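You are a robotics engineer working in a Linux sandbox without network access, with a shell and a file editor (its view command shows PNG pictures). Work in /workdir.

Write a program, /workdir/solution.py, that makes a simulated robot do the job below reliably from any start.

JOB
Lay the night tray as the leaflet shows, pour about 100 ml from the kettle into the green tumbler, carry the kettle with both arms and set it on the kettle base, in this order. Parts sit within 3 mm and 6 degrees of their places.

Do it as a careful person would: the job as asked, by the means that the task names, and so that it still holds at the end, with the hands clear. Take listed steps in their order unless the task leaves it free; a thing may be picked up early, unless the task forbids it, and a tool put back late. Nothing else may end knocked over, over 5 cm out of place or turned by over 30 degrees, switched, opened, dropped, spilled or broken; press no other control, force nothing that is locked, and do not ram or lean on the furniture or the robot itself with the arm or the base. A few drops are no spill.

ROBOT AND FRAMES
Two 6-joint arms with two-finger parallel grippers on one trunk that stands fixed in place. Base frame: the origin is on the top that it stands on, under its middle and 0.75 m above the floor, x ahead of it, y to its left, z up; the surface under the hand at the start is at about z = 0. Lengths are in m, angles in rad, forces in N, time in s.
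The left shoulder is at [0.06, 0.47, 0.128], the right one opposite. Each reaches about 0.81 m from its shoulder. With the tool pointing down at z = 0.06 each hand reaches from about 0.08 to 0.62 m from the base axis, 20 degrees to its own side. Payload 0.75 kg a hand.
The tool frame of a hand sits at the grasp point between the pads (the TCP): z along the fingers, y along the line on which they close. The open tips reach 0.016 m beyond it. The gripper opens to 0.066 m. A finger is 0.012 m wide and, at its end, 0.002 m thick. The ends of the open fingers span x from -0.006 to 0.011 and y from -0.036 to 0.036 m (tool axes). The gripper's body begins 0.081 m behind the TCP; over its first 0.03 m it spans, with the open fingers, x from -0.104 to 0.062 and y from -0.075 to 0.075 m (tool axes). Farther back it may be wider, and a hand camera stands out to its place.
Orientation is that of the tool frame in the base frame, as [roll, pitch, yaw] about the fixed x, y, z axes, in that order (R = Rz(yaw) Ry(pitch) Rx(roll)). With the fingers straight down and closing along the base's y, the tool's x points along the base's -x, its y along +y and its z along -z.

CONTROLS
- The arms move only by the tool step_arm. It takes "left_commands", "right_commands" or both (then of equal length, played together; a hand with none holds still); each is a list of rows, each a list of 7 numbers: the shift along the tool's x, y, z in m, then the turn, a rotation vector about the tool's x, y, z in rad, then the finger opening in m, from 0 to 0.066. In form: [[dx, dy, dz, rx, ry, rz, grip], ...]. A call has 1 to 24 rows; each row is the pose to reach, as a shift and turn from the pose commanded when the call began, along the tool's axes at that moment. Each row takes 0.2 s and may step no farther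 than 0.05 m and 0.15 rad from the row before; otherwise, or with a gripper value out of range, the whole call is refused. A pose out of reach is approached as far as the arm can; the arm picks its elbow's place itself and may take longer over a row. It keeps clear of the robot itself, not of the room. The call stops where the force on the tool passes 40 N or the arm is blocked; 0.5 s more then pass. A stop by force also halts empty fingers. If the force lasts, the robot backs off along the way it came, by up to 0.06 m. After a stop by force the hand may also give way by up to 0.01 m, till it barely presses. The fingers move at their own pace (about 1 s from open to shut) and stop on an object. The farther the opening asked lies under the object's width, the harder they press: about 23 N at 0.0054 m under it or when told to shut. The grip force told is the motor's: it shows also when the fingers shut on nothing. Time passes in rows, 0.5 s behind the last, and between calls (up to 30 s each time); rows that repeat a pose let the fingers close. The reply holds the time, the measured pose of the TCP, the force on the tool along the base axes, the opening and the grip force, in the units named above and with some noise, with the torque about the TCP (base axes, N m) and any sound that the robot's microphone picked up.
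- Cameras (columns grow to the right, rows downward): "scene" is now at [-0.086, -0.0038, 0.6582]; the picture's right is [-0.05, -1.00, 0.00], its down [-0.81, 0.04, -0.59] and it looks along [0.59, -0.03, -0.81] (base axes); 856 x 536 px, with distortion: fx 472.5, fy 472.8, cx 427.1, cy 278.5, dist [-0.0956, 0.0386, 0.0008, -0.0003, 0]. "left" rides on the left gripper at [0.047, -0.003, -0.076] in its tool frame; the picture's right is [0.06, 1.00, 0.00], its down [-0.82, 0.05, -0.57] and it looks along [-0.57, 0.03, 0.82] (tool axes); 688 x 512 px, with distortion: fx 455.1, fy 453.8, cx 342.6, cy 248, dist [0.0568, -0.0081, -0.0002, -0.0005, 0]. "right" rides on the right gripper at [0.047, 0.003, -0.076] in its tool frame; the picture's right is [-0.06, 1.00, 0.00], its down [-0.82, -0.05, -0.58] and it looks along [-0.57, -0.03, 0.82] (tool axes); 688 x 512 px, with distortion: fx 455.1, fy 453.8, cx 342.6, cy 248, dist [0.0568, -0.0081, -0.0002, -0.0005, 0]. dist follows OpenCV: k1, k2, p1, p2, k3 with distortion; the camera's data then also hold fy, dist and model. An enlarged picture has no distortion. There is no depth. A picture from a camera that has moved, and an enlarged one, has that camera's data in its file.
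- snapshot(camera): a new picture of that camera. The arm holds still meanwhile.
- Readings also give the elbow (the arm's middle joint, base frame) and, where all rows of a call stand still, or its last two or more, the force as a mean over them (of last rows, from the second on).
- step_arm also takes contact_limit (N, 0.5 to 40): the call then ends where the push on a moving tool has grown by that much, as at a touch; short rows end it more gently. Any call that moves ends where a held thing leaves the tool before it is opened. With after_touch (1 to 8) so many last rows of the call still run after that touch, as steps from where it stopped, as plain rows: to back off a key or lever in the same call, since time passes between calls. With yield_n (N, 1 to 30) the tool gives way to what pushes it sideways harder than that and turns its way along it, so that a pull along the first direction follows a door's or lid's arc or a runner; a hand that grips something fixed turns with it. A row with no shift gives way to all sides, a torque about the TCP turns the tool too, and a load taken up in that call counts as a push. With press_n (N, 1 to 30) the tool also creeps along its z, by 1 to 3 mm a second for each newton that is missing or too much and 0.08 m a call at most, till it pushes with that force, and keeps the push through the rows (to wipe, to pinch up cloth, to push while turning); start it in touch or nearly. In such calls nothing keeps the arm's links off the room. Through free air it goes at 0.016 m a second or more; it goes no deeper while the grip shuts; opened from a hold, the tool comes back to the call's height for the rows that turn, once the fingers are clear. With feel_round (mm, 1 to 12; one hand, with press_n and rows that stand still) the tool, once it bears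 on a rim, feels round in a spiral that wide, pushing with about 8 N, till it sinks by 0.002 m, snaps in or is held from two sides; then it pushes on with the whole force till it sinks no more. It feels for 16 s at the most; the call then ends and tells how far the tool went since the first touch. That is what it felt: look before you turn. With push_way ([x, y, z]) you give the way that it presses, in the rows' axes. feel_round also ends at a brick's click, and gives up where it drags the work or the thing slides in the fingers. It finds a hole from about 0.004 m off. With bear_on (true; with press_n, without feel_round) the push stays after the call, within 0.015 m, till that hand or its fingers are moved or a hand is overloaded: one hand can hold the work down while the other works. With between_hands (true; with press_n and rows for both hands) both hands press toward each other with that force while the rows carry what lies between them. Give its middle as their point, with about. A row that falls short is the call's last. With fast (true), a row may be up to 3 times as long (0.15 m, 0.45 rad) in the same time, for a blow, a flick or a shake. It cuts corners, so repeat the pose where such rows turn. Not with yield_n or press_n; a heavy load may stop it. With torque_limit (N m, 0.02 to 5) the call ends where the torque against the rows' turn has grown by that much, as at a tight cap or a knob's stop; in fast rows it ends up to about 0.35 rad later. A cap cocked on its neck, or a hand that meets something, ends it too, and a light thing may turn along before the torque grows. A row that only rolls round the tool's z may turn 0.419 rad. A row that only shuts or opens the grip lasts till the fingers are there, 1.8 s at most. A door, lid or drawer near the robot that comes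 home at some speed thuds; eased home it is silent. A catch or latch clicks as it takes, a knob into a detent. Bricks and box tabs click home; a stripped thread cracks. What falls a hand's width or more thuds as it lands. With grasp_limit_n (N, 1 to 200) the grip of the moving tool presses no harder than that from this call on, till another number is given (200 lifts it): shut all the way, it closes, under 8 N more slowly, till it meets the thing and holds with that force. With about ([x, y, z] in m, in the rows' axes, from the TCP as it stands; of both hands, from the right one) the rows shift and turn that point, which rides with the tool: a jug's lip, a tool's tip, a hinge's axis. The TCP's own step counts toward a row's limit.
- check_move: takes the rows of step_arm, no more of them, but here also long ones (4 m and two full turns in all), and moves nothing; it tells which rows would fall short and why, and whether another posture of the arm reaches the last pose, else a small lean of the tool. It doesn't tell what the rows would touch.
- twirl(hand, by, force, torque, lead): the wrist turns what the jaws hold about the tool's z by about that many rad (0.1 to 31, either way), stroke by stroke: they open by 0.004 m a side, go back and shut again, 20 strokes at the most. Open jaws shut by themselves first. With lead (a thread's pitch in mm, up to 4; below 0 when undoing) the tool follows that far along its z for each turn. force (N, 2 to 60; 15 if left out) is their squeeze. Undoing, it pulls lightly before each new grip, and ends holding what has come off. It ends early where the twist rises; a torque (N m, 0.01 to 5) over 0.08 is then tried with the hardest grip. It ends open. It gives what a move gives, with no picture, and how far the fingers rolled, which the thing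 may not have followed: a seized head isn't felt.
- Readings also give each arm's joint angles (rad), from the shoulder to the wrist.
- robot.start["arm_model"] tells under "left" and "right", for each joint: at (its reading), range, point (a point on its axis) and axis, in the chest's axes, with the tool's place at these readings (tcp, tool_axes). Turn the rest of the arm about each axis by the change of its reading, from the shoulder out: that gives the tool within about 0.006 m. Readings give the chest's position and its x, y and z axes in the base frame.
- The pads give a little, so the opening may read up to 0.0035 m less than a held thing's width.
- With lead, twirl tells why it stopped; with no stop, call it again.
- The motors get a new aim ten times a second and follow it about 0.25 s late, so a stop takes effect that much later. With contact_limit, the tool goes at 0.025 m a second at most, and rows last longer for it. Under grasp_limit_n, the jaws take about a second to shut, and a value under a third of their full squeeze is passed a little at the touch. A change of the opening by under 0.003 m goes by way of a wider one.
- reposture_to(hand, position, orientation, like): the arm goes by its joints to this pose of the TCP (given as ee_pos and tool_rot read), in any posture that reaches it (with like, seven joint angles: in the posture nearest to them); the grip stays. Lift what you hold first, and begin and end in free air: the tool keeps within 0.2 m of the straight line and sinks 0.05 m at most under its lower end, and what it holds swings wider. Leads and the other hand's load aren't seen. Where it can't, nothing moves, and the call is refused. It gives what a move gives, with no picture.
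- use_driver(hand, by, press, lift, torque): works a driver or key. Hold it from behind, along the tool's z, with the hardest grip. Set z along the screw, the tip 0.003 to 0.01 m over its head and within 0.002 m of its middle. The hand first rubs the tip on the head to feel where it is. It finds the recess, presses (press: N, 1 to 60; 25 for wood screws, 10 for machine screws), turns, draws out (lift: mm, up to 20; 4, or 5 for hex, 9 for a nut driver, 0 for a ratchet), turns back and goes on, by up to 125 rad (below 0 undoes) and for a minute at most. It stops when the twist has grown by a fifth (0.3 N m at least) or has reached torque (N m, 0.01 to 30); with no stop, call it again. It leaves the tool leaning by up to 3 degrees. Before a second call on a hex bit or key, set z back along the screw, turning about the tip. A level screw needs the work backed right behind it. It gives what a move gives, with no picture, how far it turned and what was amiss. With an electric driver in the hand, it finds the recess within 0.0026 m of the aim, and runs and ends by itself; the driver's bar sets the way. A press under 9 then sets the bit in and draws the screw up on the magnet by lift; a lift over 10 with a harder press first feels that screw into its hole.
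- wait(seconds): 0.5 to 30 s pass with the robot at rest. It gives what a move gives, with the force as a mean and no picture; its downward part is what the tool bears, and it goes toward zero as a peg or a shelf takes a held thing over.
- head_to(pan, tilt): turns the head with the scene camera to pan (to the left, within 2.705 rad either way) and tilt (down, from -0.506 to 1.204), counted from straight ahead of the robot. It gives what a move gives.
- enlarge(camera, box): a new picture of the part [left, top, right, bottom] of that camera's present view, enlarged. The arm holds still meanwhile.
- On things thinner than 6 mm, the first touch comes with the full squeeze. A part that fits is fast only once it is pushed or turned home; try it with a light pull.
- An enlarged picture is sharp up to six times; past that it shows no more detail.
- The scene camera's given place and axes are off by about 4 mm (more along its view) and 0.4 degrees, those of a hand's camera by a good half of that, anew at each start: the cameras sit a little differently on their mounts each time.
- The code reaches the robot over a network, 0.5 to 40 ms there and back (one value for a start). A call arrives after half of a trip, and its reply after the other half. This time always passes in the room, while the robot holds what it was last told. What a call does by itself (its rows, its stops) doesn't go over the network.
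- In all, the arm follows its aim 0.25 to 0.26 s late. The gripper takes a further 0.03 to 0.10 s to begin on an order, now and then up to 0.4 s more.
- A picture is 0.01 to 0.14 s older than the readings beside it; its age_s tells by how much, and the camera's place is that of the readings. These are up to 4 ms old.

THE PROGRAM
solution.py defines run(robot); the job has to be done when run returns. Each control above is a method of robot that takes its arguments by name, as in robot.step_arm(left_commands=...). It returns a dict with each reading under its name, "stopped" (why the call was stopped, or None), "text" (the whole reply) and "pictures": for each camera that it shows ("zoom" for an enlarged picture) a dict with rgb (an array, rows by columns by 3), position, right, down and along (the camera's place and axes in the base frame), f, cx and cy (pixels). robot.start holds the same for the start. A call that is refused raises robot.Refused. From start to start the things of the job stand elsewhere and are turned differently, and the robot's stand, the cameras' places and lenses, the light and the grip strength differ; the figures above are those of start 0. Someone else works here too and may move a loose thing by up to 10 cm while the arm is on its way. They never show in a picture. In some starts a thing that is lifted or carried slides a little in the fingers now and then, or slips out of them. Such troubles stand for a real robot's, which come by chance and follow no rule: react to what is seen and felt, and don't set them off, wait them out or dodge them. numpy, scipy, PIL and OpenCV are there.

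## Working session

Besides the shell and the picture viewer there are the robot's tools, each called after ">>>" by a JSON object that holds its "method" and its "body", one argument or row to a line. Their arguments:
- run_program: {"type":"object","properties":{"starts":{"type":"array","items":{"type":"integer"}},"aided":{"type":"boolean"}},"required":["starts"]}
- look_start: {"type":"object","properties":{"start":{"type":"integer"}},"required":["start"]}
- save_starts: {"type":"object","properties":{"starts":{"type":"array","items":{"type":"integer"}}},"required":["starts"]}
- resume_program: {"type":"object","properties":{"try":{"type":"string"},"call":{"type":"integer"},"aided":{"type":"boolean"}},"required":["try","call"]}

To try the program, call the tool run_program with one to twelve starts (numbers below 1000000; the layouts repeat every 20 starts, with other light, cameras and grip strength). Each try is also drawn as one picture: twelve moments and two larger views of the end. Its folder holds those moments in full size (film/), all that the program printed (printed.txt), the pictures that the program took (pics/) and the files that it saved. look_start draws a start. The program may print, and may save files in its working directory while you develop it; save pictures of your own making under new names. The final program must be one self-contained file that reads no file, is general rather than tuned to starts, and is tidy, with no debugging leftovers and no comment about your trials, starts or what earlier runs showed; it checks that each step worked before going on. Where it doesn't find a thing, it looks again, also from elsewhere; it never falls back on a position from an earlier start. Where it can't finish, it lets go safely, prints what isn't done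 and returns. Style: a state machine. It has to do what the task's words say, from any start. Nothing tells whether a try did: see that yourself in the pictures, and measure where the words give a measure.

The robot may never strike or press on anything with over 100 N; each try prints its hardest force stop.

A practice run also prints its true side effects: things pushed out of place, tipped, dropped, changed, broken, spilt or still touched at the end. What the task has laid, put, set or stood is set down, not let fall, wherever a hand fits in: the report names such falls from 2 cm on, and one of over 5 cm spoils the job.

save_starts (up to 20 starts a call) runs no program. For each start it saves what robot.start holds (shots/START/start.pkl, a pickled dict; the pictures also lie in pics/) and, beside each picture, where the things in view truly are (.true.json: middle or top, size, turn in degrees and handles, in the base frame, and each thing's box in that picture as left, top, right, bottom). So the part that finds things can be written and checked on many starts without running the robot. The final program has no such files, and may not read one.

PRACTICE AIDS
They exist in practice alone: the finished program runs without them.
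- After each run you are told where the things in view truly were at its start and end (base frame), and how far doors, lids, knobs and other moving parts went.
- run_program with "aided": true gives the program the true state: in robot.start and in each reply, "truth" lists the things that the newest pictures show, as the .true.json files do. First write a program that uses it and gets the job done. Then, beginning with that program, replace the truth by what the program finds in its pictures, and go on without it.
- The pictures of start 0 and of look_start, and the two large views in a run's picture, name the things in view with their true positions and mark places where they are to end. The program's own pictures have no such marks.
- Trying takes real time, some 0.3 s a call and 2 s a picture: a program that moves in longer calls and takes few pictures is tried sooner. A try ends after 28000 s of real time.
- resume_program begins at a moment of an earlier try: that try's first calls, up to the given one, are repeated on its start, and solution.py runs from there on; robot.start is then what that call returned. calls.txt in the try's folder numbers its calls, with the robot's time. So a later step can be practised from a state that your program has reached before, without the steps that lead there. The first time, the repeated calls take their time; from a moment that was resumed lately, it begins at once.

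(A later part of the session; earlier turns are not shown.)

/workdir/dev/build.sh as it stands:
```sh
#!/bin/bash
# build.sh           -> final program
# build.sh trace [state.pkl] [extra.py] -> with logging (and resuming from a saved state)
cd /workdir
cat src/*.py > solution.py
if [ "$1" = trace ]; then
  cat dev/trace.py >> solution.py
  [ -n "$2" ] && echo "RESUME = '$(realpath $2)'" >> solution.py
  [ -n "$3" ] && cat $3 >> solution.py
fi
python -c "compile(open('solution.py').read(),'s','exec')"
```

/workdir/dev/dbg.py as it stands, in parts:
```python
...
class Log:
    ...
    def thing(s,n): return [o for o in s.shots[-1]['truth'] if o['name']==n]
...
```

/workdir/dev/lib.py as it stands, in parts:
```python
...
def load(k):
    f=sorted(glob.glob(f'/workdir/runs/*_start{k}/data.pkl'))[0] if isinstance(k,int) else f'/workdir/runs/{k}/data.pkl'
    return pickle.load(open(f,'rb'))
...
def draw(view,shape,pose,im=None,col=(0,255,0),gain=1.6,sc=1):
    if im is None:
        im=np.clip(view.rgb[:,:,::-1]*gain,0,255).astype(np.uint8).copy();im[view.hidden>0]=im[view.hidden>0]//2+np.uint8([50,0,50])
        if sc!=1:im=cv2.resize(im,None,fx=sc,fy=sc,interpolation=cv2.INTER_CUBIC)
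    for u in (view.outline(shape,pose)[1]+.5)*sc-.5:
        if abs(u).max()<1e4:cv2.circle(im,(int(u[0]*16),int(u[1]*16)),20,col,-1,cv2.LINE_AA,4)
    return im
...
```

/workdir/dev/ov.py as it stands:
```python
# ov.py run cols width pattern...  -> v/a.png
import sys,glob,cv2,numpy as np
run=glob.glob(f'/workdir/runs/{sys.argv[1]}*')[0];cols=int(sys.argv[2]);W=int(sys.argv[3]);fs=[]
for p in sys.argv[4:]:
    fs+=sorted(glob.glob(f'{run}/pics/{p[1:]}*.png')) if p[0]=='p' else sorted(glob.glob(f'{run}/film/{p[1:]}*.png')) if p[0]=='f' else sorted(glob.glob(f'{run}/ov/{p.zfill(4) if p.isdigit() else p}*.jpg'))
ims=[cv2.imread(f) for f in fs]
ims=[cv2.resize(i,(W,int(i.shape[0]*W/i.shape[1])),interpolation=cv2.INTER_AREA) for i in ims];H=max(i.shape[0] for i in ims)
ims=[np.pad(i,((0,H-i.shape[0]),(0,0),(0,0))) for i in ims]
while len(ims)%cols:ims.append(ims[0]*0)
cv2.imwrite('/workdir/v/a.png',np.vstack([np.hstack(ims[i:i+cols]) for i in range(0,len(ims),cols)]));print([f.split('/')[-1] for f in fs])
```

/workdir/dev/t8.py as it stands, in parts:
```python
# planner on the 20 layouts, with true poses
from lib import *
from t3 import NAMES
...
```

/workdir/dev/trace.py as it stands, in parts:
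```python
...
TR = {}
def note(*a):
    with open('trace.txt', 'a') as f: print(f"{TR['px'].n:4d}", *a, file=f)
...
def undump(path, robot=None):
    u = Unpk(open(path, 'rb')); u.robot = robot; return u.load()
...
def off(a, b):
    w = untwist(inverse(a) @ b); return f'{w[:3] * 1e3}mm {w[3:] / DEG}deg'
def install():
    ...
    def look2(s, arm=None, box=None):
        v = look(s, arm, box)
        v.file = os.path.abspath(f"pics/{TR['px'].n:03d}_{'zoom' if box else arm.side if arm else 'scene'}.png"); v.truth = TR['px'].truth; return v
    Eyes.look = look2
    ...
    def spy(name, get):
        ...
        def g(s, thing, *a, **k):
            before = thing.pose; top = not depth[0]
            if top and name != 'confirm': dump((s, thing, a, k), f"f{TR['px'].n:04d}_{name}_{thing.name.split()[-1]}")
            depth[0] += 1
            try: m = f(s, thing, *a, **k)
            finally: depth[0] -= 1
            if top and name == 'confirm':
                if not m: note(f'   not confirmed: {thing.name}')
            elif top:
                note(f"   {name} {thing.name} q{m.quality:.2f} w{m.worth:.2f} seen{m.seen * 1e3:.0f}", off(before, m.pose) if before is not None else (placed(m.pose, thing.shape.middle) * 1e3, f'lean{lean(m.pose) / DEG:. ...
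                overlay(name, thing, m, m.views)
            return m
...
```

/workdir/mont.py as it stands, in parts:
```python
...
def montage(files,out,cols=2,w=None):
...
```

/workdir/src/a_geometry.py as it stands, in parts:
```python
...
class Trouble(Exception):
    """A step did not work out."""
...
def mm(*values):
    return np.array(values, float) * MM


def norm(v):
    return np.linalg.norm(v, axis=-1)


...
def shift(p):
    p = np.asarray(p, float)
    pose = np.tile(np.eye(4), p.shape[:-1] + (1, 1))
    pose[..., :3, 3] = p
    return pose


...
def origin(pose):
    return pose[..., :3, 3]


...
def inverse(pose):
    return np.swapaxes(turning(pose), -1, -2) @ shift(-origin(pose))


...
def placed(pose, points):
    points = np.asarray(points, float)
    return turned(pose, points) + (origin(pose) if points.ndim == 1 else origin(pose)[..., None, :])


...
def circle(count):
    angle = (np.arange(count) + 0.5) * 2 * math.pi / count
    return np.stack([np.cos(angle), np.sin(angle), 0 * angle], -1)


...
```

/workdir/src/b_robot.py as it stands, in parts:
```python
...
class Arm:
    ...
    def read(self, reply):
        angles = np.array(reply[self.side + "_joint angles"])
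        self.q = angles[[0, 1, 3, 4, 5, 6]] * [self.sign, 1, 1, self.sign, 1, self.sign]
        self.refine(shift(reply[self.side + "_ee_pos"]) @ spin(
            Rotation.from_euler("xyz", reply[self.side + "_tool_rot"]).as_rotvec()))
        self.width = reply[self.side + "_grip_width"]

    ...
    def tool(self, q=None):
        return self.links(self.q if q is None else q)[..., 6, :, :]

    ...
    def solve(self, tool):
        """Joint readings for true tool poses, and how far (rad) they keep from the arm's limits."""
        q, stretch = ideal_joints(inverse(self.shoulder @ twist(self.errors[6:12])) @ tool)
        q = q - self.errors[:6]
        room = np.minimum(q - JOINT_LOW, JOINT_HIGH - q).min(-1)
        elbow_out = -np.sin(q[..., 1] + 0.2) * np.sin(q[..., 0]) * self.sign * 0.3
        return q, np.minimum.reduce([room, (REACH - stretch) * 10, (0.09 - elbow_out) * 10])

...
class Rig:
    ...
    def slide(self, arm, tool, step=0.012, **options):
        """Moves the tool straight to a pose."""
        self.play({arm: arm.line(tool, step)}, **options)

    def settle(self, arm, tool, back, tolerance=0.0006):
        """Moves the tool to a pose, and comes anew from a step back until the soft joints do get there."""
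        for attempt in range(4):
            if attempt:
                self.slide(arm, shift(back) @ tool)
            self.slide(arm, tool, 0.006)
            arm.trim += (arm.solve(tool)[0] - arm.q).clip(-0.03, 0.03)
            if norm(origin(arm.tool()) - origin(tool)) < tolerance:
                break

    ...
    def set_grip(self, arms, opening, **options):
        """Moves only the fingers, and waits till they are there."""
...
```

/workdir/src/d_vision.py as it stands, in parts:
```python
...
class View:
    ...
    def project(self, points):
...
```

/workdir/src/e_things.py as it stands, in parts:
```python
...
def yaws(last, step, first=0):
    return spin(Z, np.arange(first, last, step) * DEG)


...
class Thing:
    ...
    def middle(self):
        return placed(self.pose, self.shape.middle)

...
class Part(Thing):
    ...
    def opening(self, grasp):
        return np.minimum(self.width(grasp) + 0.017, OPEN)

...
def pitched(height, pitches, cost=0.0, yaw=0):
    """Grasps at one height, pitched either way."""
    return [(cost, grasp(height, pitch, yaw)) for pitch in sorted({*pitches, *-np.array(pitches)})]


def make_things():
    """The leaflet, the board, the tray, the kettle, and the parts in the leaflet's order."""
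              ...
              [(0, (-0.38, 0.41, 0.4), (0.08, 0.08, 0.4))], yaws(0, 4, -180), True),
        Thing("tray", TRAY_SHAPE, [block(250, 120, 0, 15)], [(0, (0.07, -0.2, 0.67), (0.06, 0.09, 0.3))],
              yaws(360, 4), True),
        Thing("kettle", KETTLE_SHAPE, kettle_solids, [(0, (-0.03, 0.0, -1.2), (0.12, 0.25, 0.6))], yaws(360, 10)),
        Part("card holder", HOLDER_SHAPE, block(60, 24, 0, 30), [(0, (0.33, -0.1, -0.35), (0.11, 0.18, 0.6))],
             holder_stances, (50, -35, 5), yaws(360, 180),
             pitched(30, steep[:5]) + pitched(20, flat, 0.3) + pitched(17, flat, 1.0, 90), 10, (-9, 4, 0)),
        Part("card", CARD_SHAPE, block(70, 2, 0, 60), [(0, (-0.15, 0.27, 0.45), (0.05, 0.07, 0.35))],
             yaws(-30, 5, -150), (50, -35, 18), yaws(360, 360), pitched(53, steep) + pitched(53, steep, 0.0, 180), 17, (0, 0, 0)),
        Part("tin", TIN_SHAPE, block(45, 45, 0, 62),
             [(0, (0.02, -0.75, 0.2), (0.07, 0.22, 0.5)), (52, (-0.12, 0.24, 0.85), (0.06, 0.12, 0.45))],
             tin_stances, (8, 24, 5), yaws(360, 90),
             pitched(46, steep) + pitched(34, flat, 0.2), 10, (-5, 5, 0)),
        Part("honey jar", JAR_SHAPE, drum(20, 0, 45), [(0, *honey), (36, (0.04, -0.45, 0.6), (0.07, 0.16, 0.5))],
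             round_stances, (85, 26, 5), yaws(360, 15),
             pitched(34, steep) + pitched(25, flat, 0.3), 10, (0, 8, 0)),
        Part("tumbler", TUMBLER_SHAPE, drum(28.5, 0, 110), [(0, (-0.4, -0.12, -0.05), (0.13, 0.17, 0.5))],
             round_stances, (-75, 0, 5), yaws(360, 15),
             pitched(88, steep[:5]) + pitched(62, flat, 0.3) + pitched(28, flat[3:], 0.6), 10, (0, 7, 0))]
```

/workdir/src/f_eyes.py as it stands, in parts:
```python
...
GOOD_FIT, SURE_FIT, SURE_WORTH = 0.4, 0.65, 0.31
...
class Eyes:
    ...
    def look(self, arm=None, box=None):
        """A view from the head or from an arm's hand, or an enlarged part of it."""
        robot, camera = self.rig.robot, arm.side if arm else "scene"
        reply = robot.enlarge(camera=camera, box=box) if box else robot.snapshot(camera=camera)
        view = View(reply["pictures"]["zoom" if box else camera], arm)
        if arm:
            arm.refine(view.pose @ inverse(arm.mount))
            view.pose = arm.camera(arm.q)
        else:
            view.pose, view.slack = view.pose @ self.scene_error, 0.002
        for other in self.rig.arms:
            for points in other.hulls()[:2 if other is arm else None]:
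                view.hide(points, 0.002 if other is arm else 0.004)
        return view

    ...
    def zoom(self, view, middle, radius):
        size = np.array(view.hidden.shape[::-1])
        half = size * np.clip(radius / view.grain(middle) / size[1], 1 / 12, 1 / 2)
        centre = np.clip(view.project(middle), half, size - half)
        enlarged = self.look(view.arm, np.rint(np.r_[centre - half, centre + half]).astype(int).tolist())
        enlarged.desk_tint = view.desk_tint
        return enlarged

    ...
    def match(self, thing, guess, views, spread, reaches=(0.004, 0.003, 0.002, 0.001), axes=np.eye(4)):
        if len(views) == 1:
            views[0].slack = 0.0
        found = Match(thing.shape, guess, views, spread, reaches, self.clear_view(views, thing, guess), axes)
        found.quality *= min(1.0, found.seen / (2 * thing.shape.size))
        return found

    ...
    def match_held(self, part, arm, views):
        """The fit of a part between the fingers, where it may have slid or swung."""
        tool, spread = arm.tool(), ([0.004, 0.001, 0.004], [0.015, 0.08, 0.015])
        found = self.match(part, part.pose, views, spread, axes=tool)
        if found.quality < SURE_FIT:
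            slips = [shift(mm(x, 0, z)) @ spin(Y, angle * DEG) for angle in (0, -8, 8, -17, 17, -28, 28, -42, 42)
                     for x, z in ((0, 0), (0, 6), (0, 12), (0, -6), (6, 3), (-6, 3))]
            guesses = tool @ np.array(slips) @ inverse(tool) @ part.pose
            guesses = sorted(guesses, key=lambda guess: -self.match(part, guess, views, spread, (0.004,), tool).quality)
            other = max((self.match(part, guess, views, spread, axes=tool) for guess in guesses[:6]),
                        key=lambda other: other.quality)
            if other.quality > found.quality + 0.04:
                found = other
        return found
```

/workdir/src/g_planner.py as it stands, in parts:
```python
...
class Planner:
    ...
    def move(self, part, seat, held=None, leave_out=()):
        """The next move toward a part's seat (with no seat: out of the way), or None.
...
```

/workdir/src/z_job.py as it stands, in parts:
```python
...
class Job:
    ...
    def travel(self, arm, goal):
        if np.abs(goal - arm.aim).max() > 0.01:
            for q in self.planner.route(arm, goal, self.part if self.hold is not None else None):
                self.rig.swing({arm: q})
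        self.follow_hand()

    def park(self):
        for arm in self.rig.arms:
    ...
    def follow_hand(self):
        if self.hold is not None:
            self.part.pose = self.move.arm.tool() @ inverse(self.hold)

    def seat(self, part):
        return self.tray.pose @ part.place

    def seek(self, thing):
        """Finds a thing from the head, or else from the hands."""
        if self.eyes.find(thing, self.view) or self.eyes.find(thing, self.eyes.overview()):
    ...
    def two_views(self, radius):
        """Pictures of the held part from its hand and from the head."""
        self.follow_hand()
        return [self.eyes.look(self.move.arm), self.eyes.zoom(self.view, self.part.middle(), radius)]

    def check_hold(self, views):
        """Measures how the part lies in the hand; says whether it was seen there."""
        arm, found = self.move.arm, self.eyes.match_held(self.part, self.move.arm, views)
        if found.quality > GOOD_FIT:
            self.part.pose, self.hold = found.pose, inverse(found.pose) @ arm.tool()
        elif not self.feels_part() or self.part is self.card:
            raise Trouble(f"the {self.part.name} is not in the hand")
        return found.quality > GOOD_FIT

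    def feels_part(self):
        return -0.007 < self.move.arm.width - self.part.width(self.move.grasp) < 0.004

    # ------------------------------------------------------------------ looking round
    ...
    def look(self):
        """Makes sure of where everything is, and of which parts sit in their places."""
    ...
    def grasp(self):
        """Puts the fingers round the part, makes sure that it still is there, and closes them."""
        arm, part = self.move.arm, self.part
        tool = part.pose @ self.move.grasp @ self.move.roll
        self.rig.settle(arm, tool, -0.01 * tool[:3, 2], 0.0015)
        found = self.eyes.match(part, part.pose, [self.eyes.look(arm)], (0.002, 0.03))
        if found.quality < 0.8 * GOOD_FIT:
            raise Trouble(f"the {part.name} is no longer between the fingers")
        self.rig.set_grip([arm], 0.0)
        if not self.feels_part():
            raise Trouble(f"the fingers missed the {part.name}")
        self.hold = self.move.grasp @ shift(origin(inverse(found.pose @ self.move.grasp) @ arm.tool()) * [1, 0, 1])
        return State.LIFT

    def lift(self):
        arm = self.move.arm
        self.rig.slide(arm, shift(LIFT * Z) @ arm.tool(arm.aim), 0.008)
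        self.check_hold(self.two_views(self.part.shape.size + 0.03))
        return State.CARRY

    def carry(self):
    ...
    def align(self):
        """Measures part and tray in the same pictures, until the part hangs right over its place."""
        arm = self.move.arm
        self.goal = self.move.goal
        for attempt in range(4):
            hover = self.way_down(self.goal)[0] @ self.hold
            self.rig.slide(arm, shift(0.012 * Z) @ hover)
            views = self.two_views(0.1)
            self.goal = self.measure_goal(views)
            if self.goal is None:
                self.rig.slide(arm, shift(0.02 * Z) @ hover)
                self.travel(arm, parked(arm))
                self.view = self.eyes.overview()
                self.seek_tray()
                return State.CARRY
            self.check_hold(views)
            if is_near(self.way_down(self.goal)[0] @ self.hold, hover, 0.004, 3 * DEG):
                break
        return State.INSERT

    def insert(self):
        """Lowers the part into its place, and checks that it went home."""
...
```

View /workdir/v/a.png

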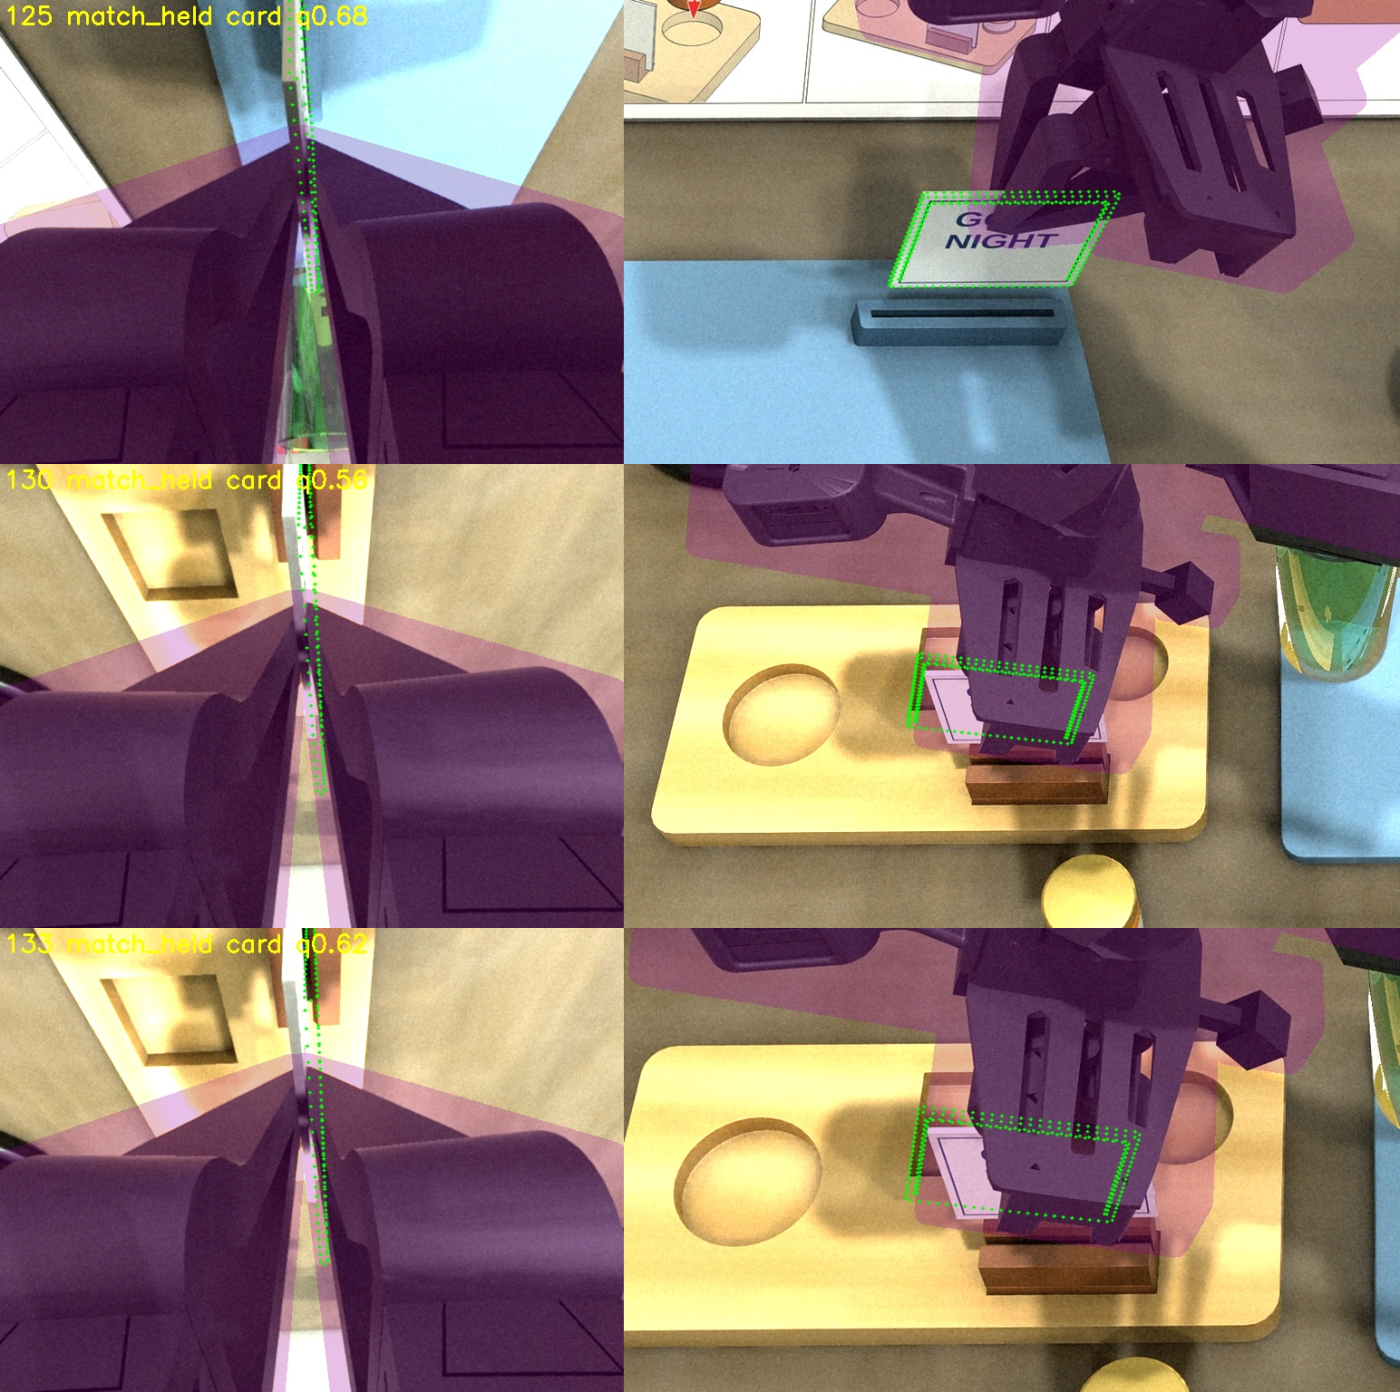

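```bash
cd /workdir && cat > dev/rl.py <<'EOF'
# run library: load dumped fits/states of a traced run
from lib import *
__name__='__main__'
exec(open('/workdir/dev/trace.py').read())
def R(run):return glob.glob(f'/workdir/runs/{run}*')[0]
def get(run,pat):
    f=sorted(glob.glob(f'{R(run)}/st/{pat}*'))[0];o=undump(f)
    fresh={t.name:t for t in make_things()}
    for t in (o[0].things if isinstance(o[0],Eyes) else o[1].things):t.__dict__.update({k:v for k,v in fresh[t.name].__dict__.items() if k!='pose'})
    return o
def calls(run):return pickle.load(open(R(run)+'/calls.pkl','rb'))
EOF
sed -i 's/^from lib import \*$/exec(open("\/workdir\/dev\/lib.py").read())/' dev/rl.py
cat > dev/u1.py <<'EOF'
from rl import *
ims=[]
for pat in ('f0125_match_held','f0130_match_held'):
    eyes,part,(arm,views),k=get('013',pat)
    print(arm.errors*1e3,arm.width, off(arm.tool(),part.pose))
    v=views[0];im=np.clip(v.rgb[:,:,::-1]*1.6,0,255).astype(np.uint8);im=cv2.resize(im,None,fx=3,fy=3,interpolation=cv2.INTER_CUBIC)
    im=draw(v,part.shape,part.pose,im,sc=3)
    for u in v.project(placed(arm.tool(),np.array([mm(x,0,z) for x,z in ((9,16),(11,5),(13,-6),(16,-19),(19,-34))]))):cv2.circle(im,tuple(int(x) for x in (u+.5)*3),3,(0,0,255),-1)
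    ims.append(im[:1000,800:1200])
montage(ims,'v/a.png',2)
EOF
python dev/u1.py
```

```text
[ WARN:0@0.378] global loadsave.cpp:275 findDecoder imread_('/workdir/runs/013_start49/pics/124_right.png'): can't open/read file: check file path/integrity
Traceback (most recent call last):
  File "/workdir/dev/u1.py", line 4, in <module>
    eyes,part,(arm,views),k=get('013',pat)
                            ~~~^^^^^^^^^^^
  File "/workdir/dev/rl.py", line 7, in get
    f=sorted(glob.glob(f'{R(run)}/st/{pat}*'))[0];o=undump(f)
                                                    ~~~~~~^^^
  File "<string>", line 47, in undump
  File "<string>", line 40, in persistent_load
TypeError: 'NoneType' object is not subscriptable
```

View /workdir/v/a.png

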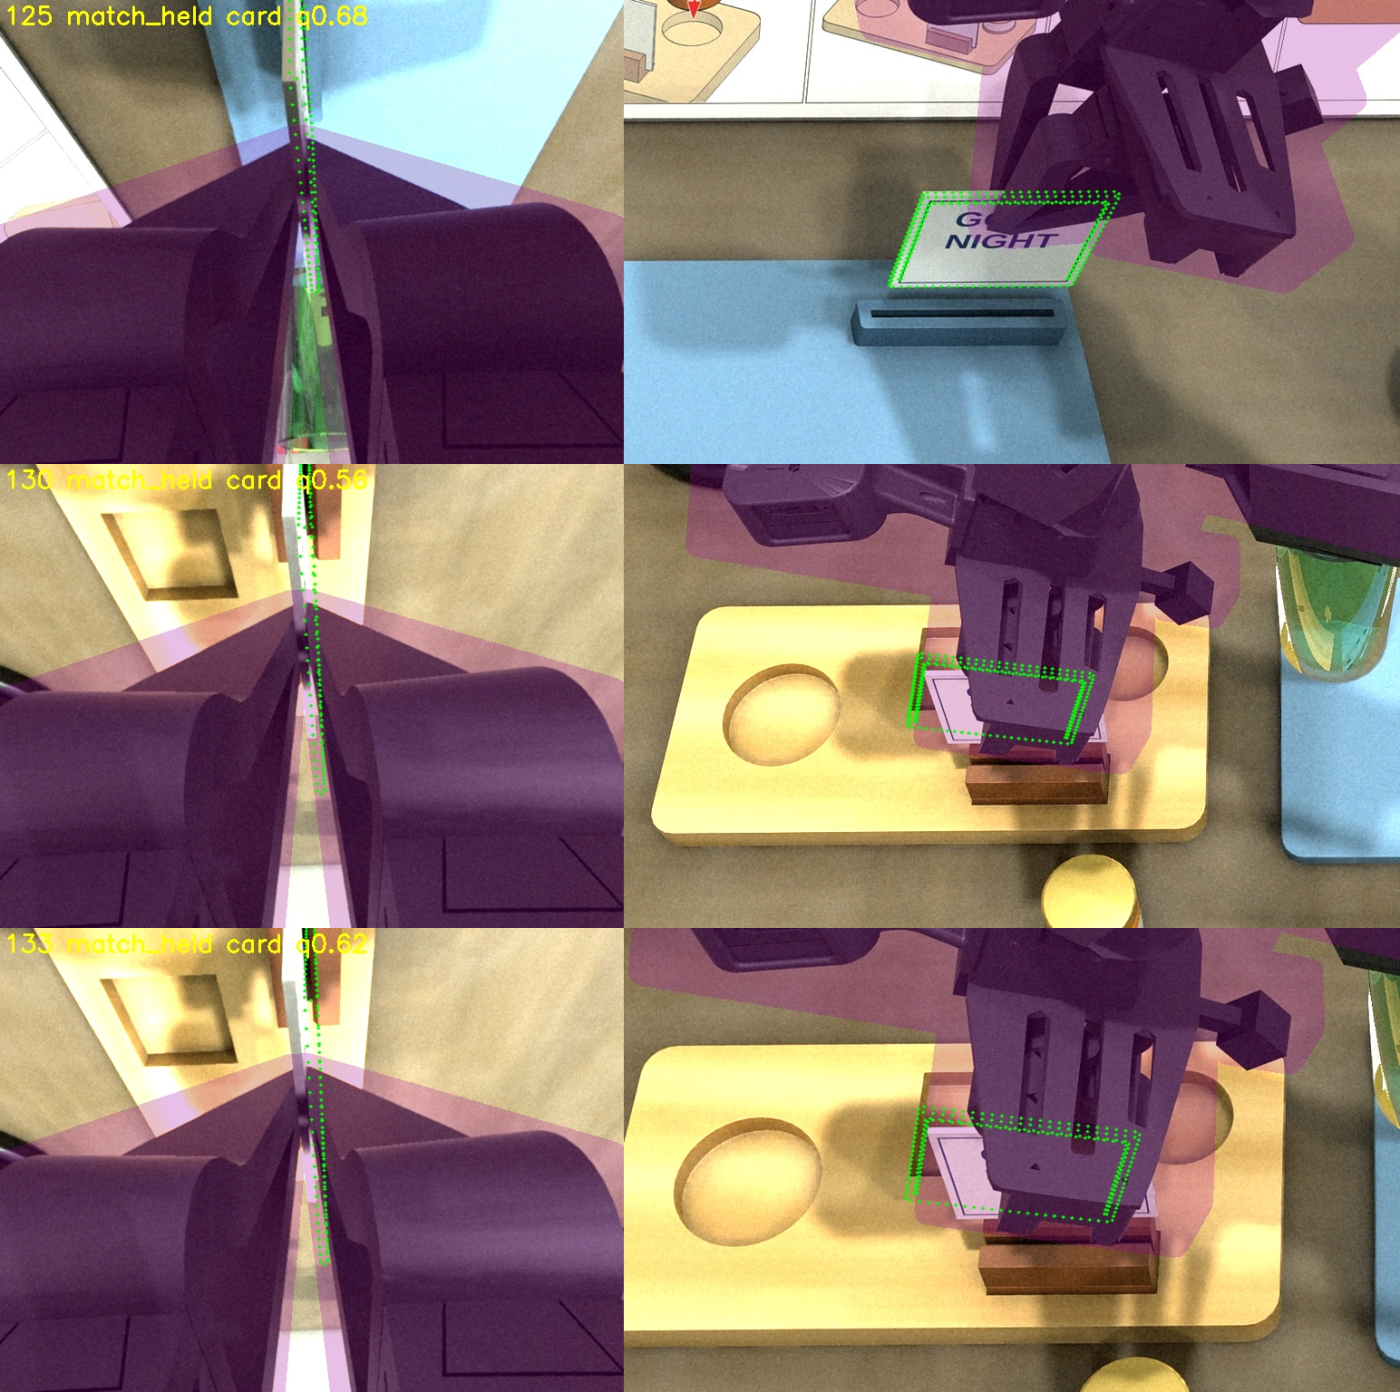

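```bash
cd /workdir && ls runs/013_start49/pics | grep png | tr '\n' ' ' | cut -c1-900; echo; ls runs/013_start49/pics | wc -l; sed -n '120,126p' runs/013_start49/calls.txt; du -sh runs/013_start49/*
```

```text
000_left.png 000_right.png 000_scene.png 004_scene.png 005_zoom.png 006_zoom.png 007_scene.png 008_zoom.png 009_zoom.png 010_zoom.png 011_zoom.png 012_zoom.png 014_zoom.png 015_zoom.png 016_zoom.png 018_zoom.png 022_left.png 028_left.png 032_left.png 038_left.png 043_left.png 047_left.png 050_scene.png 051_zoom.png 052_zoom.png 053_zoom.png 054_zoom.png 058_right.png 064_right.png 074_right.png 079_right.png 083_right.png 086_right.png 089_scene.png 090_zoom.png 091_zoom.png 092_zoom.png 093_zoom.png 095_right.png 099_right.png 103_right.png 104_zoom.png 111_right.png 112_zoom.png 125_right.png 126_zoom.png 133_scene.png 134_zoom.png 135_zoom.png 136_zoom.png 137_zoom.png 138_zoom.png 140_right.png 146_right.png 150_right.png 151_zoom.png 156_right.png 157_zoom.png 159_right.png 160_zoom.png 164_right.png 165_zoom.png 171_right.png 172_zoom.png 174_right.png 175_zoom.png 177_right.png 17

210
120 201.5 s snapshot
121 203.0 s step_arm
122 204.1 s wait
123 205.6 s step_arm
124 205.6 s snapshot
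125 205.7 s enlarge
126 209.8 s step_arm
972K	runs/013_start49/calls.pkl
4.0K	runs/013_start49/calls.txt
2.9M	runs/013_start49/film
1.3M	runs/013_start49/film.png
8.7M	runs/013_start49/ov
62M	runs/013_start49/pics
4.0K	runs/013_start49/printed.txt
84K	runs/013_start49/solution.py
29M	runs/013_start49/st
12K	runs/013_start49/trace.txt
```

```bash
cd /workdir && python - <<'EOF'
p='dev/trace.py';s=open(p).read()
s=s.replace('''        v.file = os.path.abspath(f"pics/{TR['px'].n:03d}_{'zoom' if box else arm.side if arm else 'scene'}.png"); v.truth''','''        os.makedirs('vw', exist_ok=True); v.file = os.path.abspath(f"vw/{TR['px'].n:04d}.png")
        cv2.imwrite(v.file, v.rgb[:, :, ::-1].astype(np.uint8), [cv2.IMWRITE_PNG_COMPRESSION, 1]); v.truth''')
s=s.replace('''                if not m: note(f'   not confirmed: {thing.name}')''','''                if not m and before is not None: note(f'   not confirmed: {thing.name} q{TR["q"]:.2f}')''')
s=s.replace('''            if top and name == 'confirm':''','''            if name == 'match': TR['q'] = m.quality
            if top and name == 'confirm':''')
open(p,'w').write(s)
p='dev/ov.py';s=open(p).read()
s=s.replace("{run}/pics/{p[1:]}*.png","{run}/vw/{p[1:].zfill(4)}*.png");open(p,'w').write(s)
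import glob,os,shutil
r='runs/013_start49';ps=sorted(glob.glob(r+'/pics/*.png'))[3:];cs=[l.split() for l in open(r+'/calls.txt') if 'snapshot' in l or 'enlarge' in l];print(len(ps),len(cs))
os.makedirs(r+'/vw',exist_ok=True);os.rename(r+'/pics',r+'/pics0');os.makedirs(r+'/pics')
for p,c in zip(ps,cs):
    p=p.replace('pics','pics0');shutil.copy(p,f"{r}/pics/{int(c[0]):03d}_{p.split('_')[-1]}");shutil.copy(p,f"{r}/vw/{int(c[0]):04d}.png")
EOF
python dev/u1.py
```

```text
102 102
[-11.5 -19.3   1.1  52.8  -1.5 -23.9   5.5  -3.5   0.3  -3.4  15.3  -0.8   1.2   0.1  -5.2  -1.4   4.5   2.3] 0.0008 [19.8  1.6 48.8]mm [177.3   0.1 -31.1]deg
[-11.5 -19.3   1.1  52.8  -1.5 -23.9   5.5  -3.5   0.3  -3.4  15.3  -0.8   1.2   0.1  -5.2  -1.4   4.5   2.3] 0.0008 [17.3  3.  50.1]mm [-177.3   -0.7   29.7]deg
```

View /workdir/v/a.png

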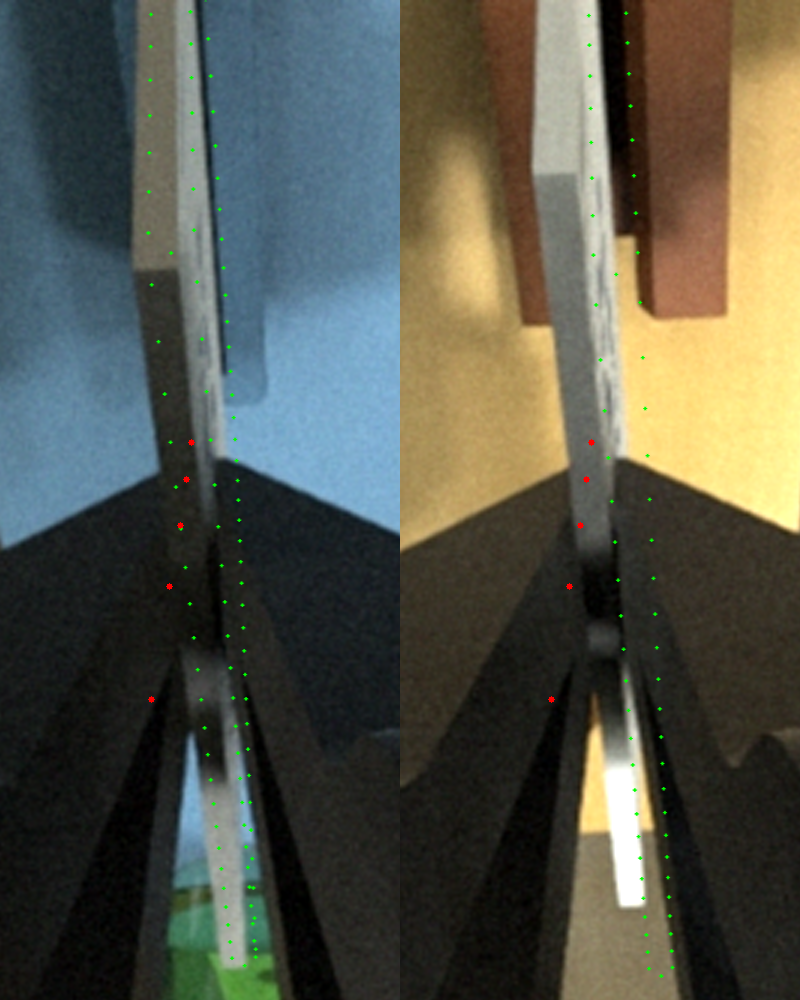

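```bash
cd /workdir && cat > dev/u2.py <<'EOF'
from rl import *
run,side,a,b=sys.argv[1],sys.argv[2],int(sys.argv[3]),int(sys.argv[4])
job=undump(sorted(glob.glob(R(run)+'/st/s*'))[-1])[1];arm=getattr(job.rig,side)
for n,name,kw,r,st in calls(run):
    if a<=n<=b and side+'_ee_pos' in r:
        arm.read(r);s=st[side];arm.load=s['load']
        print(n,name[:4],len(kw.get(side+'_commands',[])),f"t{r['clock']:.1f}",'pos',origin(arm.tool())*1e3,'err',(origin(arm.tool())-origin(arm.tool(s['aim'])))*1e3,'dq',(arm.q-s['aim'])*1e3,'way',''.join('+' if w>0 else '-' for w in s['way']),'trim',(s['trim']*1e3).round().astype(int),'F',np.array(r[side+'_contact_force']),r[side+'_grip_width'])
EOF
python dev/u2.py 013 right 84 105; python - <<'EOF'
import pickle,glob
for f in glob.glob('/workdir/runs/00[5-9]*/data.pkl'):
    D=pickle.load(open(f,'rb'))
    try:
        w=sorted({(l['r'][s+'_grip_width']) for l in D['shots'] for s in('left','right')});print(f,w[:5])
    except Exception as e:print(f,e)
EOF
```

```text
84 step 21 t158.2 pos [ 215.6 -117.    80.7] err [  23.2 -102.6  -29.2] dq [  -77.3   -45.9   123.2  -155.7   261.9 -1585.5] way ++-+-+ trim [0 0 0 0 0 0] F [-1.  -3.4 -0.2] 0.0231
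85 step 21 t162.9 pos [192.6 -14.5 110.5] err [ 0.2 -0.1  0.7] dq [-1.  -2.   1.1  1.8 -1.1 -3.3] way ++-+-+ trim [0 0 0 0 0 0] F [-1.7 -5.9  0.5] 0.0231
86 step 13 t166.0 pos [229.6 111.   81.4] err [0.6 0.7 1.6] dq [ -3.   -2.2   0.7   8.7  -4.3 -11.2] way ++--++ trim [0 0 0 0 0 0] F [-2.5 -8.3 -1.9] 0.0231
87 step 3 t167.2 pos [230.5 111.9  71.2] err [-0.6  1.2  2.7] dq [ 2.6 -4.5  0.6 -2.3 -5.   4.2] way -+++-- trim [0 0 0 0 0 0] F [0.7 2.2 1.7] 0.0231
90 step 2 t168.3 pos [229.  112.5  59.5] err [-2.2  1.8  2.6] dq [ 4.8 -0.3 -7.9 -2.6  4.4  8.8] way -+++-- trim [0 0 0 0 0 0] F [-0.2  1.7  2.9] 0.0231
91 step 1 t169.1 pos [230.8 110.2  60.3] err [-0.5 -0.5 -6.6] dq [ -0.7   7.1   9.1   6.6 -10.6  -7.8] way ----++ trim [-5  0  8  3 -4 -9] F [ 0.3  0.7 -3.5] 0.0231
92 step 2 t170.0 pos [232.1 111.5  57.2] err [1.  0.7 0.3] dq [-1.1  0.9 -1.9  0.6 -2.9 -2.1] way -+++-- trim [-5  0  8  3 -4 -9] F [1.1 2.1 1.2] 0.0231
93 step 1 t170.8 pos [231.  109.4  58.8] err [-0.3 -1.3 -8. ] dq [-0.7 10.   6.6  1.9 -4.8 -7.2] way ----++ trim [-4 -1 10  2 -1 -7] F [-0.4 -0.4 -3. ] 0.0231
94 step 2 t171.7 pos [231.5 109.2  55.1] err [ 0.4 -1.5 -1.7] dq [-2.1 -1.7  8.6  3.2 -3.3 -4.9] way -+++-- trim [-4 -1 10  2 -1 -7] F [-0.4  1.7  1.9] 0.0231
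95 step 1 t172.4 pos [231.3 110.8  63.1] err [ 0.   0.1 -3.7] dq [-1.4  8.9 -4.4  4.7  3.  -4.3] way ----++ trim [-2  1  1 -1  2 -2] F [-1.2 -0.1 -3.8] 0.0231
96 step 2 t173.4 pos [233.1 111.2  57.5] err [1.9 0.5 0.7] dq [-2.5 -0.7  0.3  0.9 -5.5 -3.1] way -+++-- trim [-2  1  1 -1  2 -2] F [0.5 2.1 2.7] 0.0231
97 step 4 t174.7 pos [231.4 109.6  45.3] err [ 0.4 -1.2  0.1] dq [ 0.3 -3.7  5.2 -5.8 -1.2  8.2] way -+++-- trim [ 1  2  1 -2  7  1] F [0.1 1.5 1.5] 0.0231
98 step 3 t175.8 pos [232.8 106.5  42.9] err [-2.9  0.7 -2.2] dq [ 3.7  5.1 -2.2  4.   2.5 -1. ] way --++-- trim [ 1  2  1 -2  7  1] F [ 3.6 11.  -1.8] 0.0231
99 step 12 t178.8 pos [229.7 107.7  39.4] err [-1.3 -0.8 -0.6] dq [-0.   0.3  0.5  5.8  5.3 -7.3] way ++---+ trim [ 1  2  1 -2  7  1] F [-2.4 -5.2  1.2] 0.0231
100 step 3 t180.1 pos [229.6 108.9  35.1] err [-0.6 -0.4  1.9] dq [ 1.7 -4.8  2.  -3.8  2.5 -0.7] way +++--+ trim [ 1  2  1 -2  7  1] F [-0.4  1.2  5. ] 0.0231
103 step 3 t181.8 pos [229.2 108.   33.7] err [-1.  -1.3  0.5] dq [ 1.8 -4.7  6.  -3.4  1.8  0.6] way +++--+ trim [ 1  2  1 -2  7  1] F [1.1 0.5 2.4] 0.0412
104 wait 0 t182.8 pos [229.1 107.8  33.2] err [-1.1 -1.5  0. ] dq [ 1.9 -5.   8.2 -3.3 -0.2  0.5] way +++--+ trim [ 1  2  1 -2  7  1] F [0.  2.  2.7] 0.0412
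105 step 7 t184.8 pos [229.2  89.8  80.5] err [-1.3  0.5 -3.9] dq [ 2.8  6.5  0.7 -1.4 -3.2  1.1] way --+-+- trim [ 1  2  1 -2  7  1] F [ 2.7  7.9 -1.1] 0.0412
/workdir/runs/007_start9/data.pkl [0.034, 0.0343, 0.036, 0.0388, 0.0391]
/workdir/runs/006_start9/data.pkl [0.0, 0.0197, 0.0207, 0.0241, 0.0449]
/workdir/runs/009_start9/data.pkl [0.0323, 0.0326, 0.0398, 0.0561, 0.0564]
/workdir/runs/007_start29/data.pkl []
/workdir/runs/008_start9/data.pkl [0.0428, 0.066]
```

```bash
cd /workdir && cat > dev/ed.py <<'EOF'
def sub(f,*pairs):
    p='/workdir/'+(f if '/' in f else 'src/'+f);s=open(p).read()
    for a,b in zip(pairs[::2],pairs[1::2]):
        assert s.count(a)==1,(s.count(a),a)
        s=s.replace(a,b)
    open(p,'w').write(s)
EOF
python - <<'EOF'
import sys;sys.path.insert(0,'/workdir/dev')
from ed import sub
sub('b_robot.py','''tolerance=0.0006):''','''tolerance=0.0013):''','''        for attempt in range(4):
            if attempt:
                self.slide(arm, shift(back) @ tool)
            self.slide(arm, tool, 0.006)
            arm.trim += (arm.solve(tool)[0] - arm.q).clip(-0.03, 0.03)
''','''        for attempt in range(4):
            if attempt:
                self.slide(arm, shift(back) @ tool, 0.006)
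            self.slide(arm, tool, 0.003 if norm(origin(arm.tool()) - origin(tool)) < 0.02 else 0.006)
            arm.trim += 0.6 * (arm.solve(tool)[0] - arm.q).clip(-0.03, 0.03)
''')
sub('e_things.py','''             yaws(-30, 5, -150), (50, -35, 18), yaws(360, 360), pitched(53, steep) + pitched(53, steep, 0.0, 180), 17, (0, 0, 0)),''',
'''             yaws(-30, 5, -150), (50, -35, 18), yaws(360, 360),
             [pair for yaw in (0, 180) for pair in pitched(46, steep[:4], 0.8, yaw) + pitched(46, (40, 50, 60, 70), 0.0, yaw)],
             17, (0, 0, 0)),''')
sub('z_job.py','''        self.follow_hand()
        return [self.eyes.look(self.move.arm), self.eyes.zoom(self.view, self.part.middle(), radius)]
''','''        from_hand = self.eyes.look(self.move.arm)
        self.follow_hand()
        return [from_hand, self.eyes.zoom(self.view, self.part.middle(), radius)]
''','''        arm, found = self.move.arm, self.eyes.match_held(self.part, self.move.arm, views)
        if found.quality > GOOD_FIT:
            self.part.pose, self.hold = found.pose, inverse(found.pose) @ arm.tool()
        elif not self.feels_part() or self.part is self.card:
            raise Trouble(f"the {self.part.name} is not in the hand")
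        return found.quality > GOOD_FIT

    def feels_part(self):
        return -0.007 < self.move.arm.width - self.part.width(self.move.grasp) < 0.004
''','''        if not self.feels_part():
            raise Trouble(f"the {self.part.name} is not in the hand")
        arm, found = self.move.arm, self.eyes.match_held(self.part, self.move.arm, views)
        if found.quality > GOOD_FIT:
            self.part.pose, self.hold = found.pose, inverse(found.pose) @ arm.tool()
        return found.quality > GOOD_FIT

    def feels_part(self):
        width = self.part.width(self.move.grasp)
        return max(width - 0.007, 0.0003) < self.move.arm.width < width + 0.004
''','''            if self.hold is not None:
                try:
                    self.check_hold(self.two_views(self.part.shape.size + 0.03))
                except Trouble:
                    self.hold = None
            if self.hold is None:
                self.rig.set_grip([arm], self.part.opening(self.move.grasp))
''','''            if self.hold is not None and self.feels_part():
                self.check_hold(self.two_views(self.part.shape.size + 0.03))
            else:
                self.hold = None
                self.rig.set_grip([arm], self.part.opening(self.move.grasp))
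''')
sub('f_eyes.py','''        tool, spread = arm.tool(), ([0.004, 0.001, 0.004], [0.015, 0.08, 0.015])
''','''        tool, spread = arm.tool(), ([0.004, 0.001, 0.004], [0.015, 0.08, 0.015])
        if not part.can_stand:  # the hand sees a card only edge on
            views, spread = views[1:], ([0.004, 0.0002, 0.004], [0.002, 0.08, 0.002])
''','''        if len(views) == 1:
            views[0].slack = 0.0
        found =''','''        found =''','''            view.pose, view.slack = view.pose @ self.scene_error, 0.002
''','''            view.pose = view.pose @ self.scene_error
''','''            if other.quality > found.quality + 0.04:
                found = other
''','''            if other.quality > found.quality + 0.06 and other.seen > 0.7 * found.seen:
                found = other
''')
sub('z_job.py','''        return [from_hand, self.eyes.zoom(self.view, self.part.middle(), radius)]
''','''        from_head = self.eyes.zoom(self.view, self.part.middle(), radius)
        from_head.slack = 0.002
        return [from_hand, from_head]
''')
sub('f_eyes.py','''found.seen / (2 * thing.shape.size))''','''found.seen / (2.5 * thing.shape.size))''')
EOF
dev/build.sh trace
```

```text
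(no output)
```

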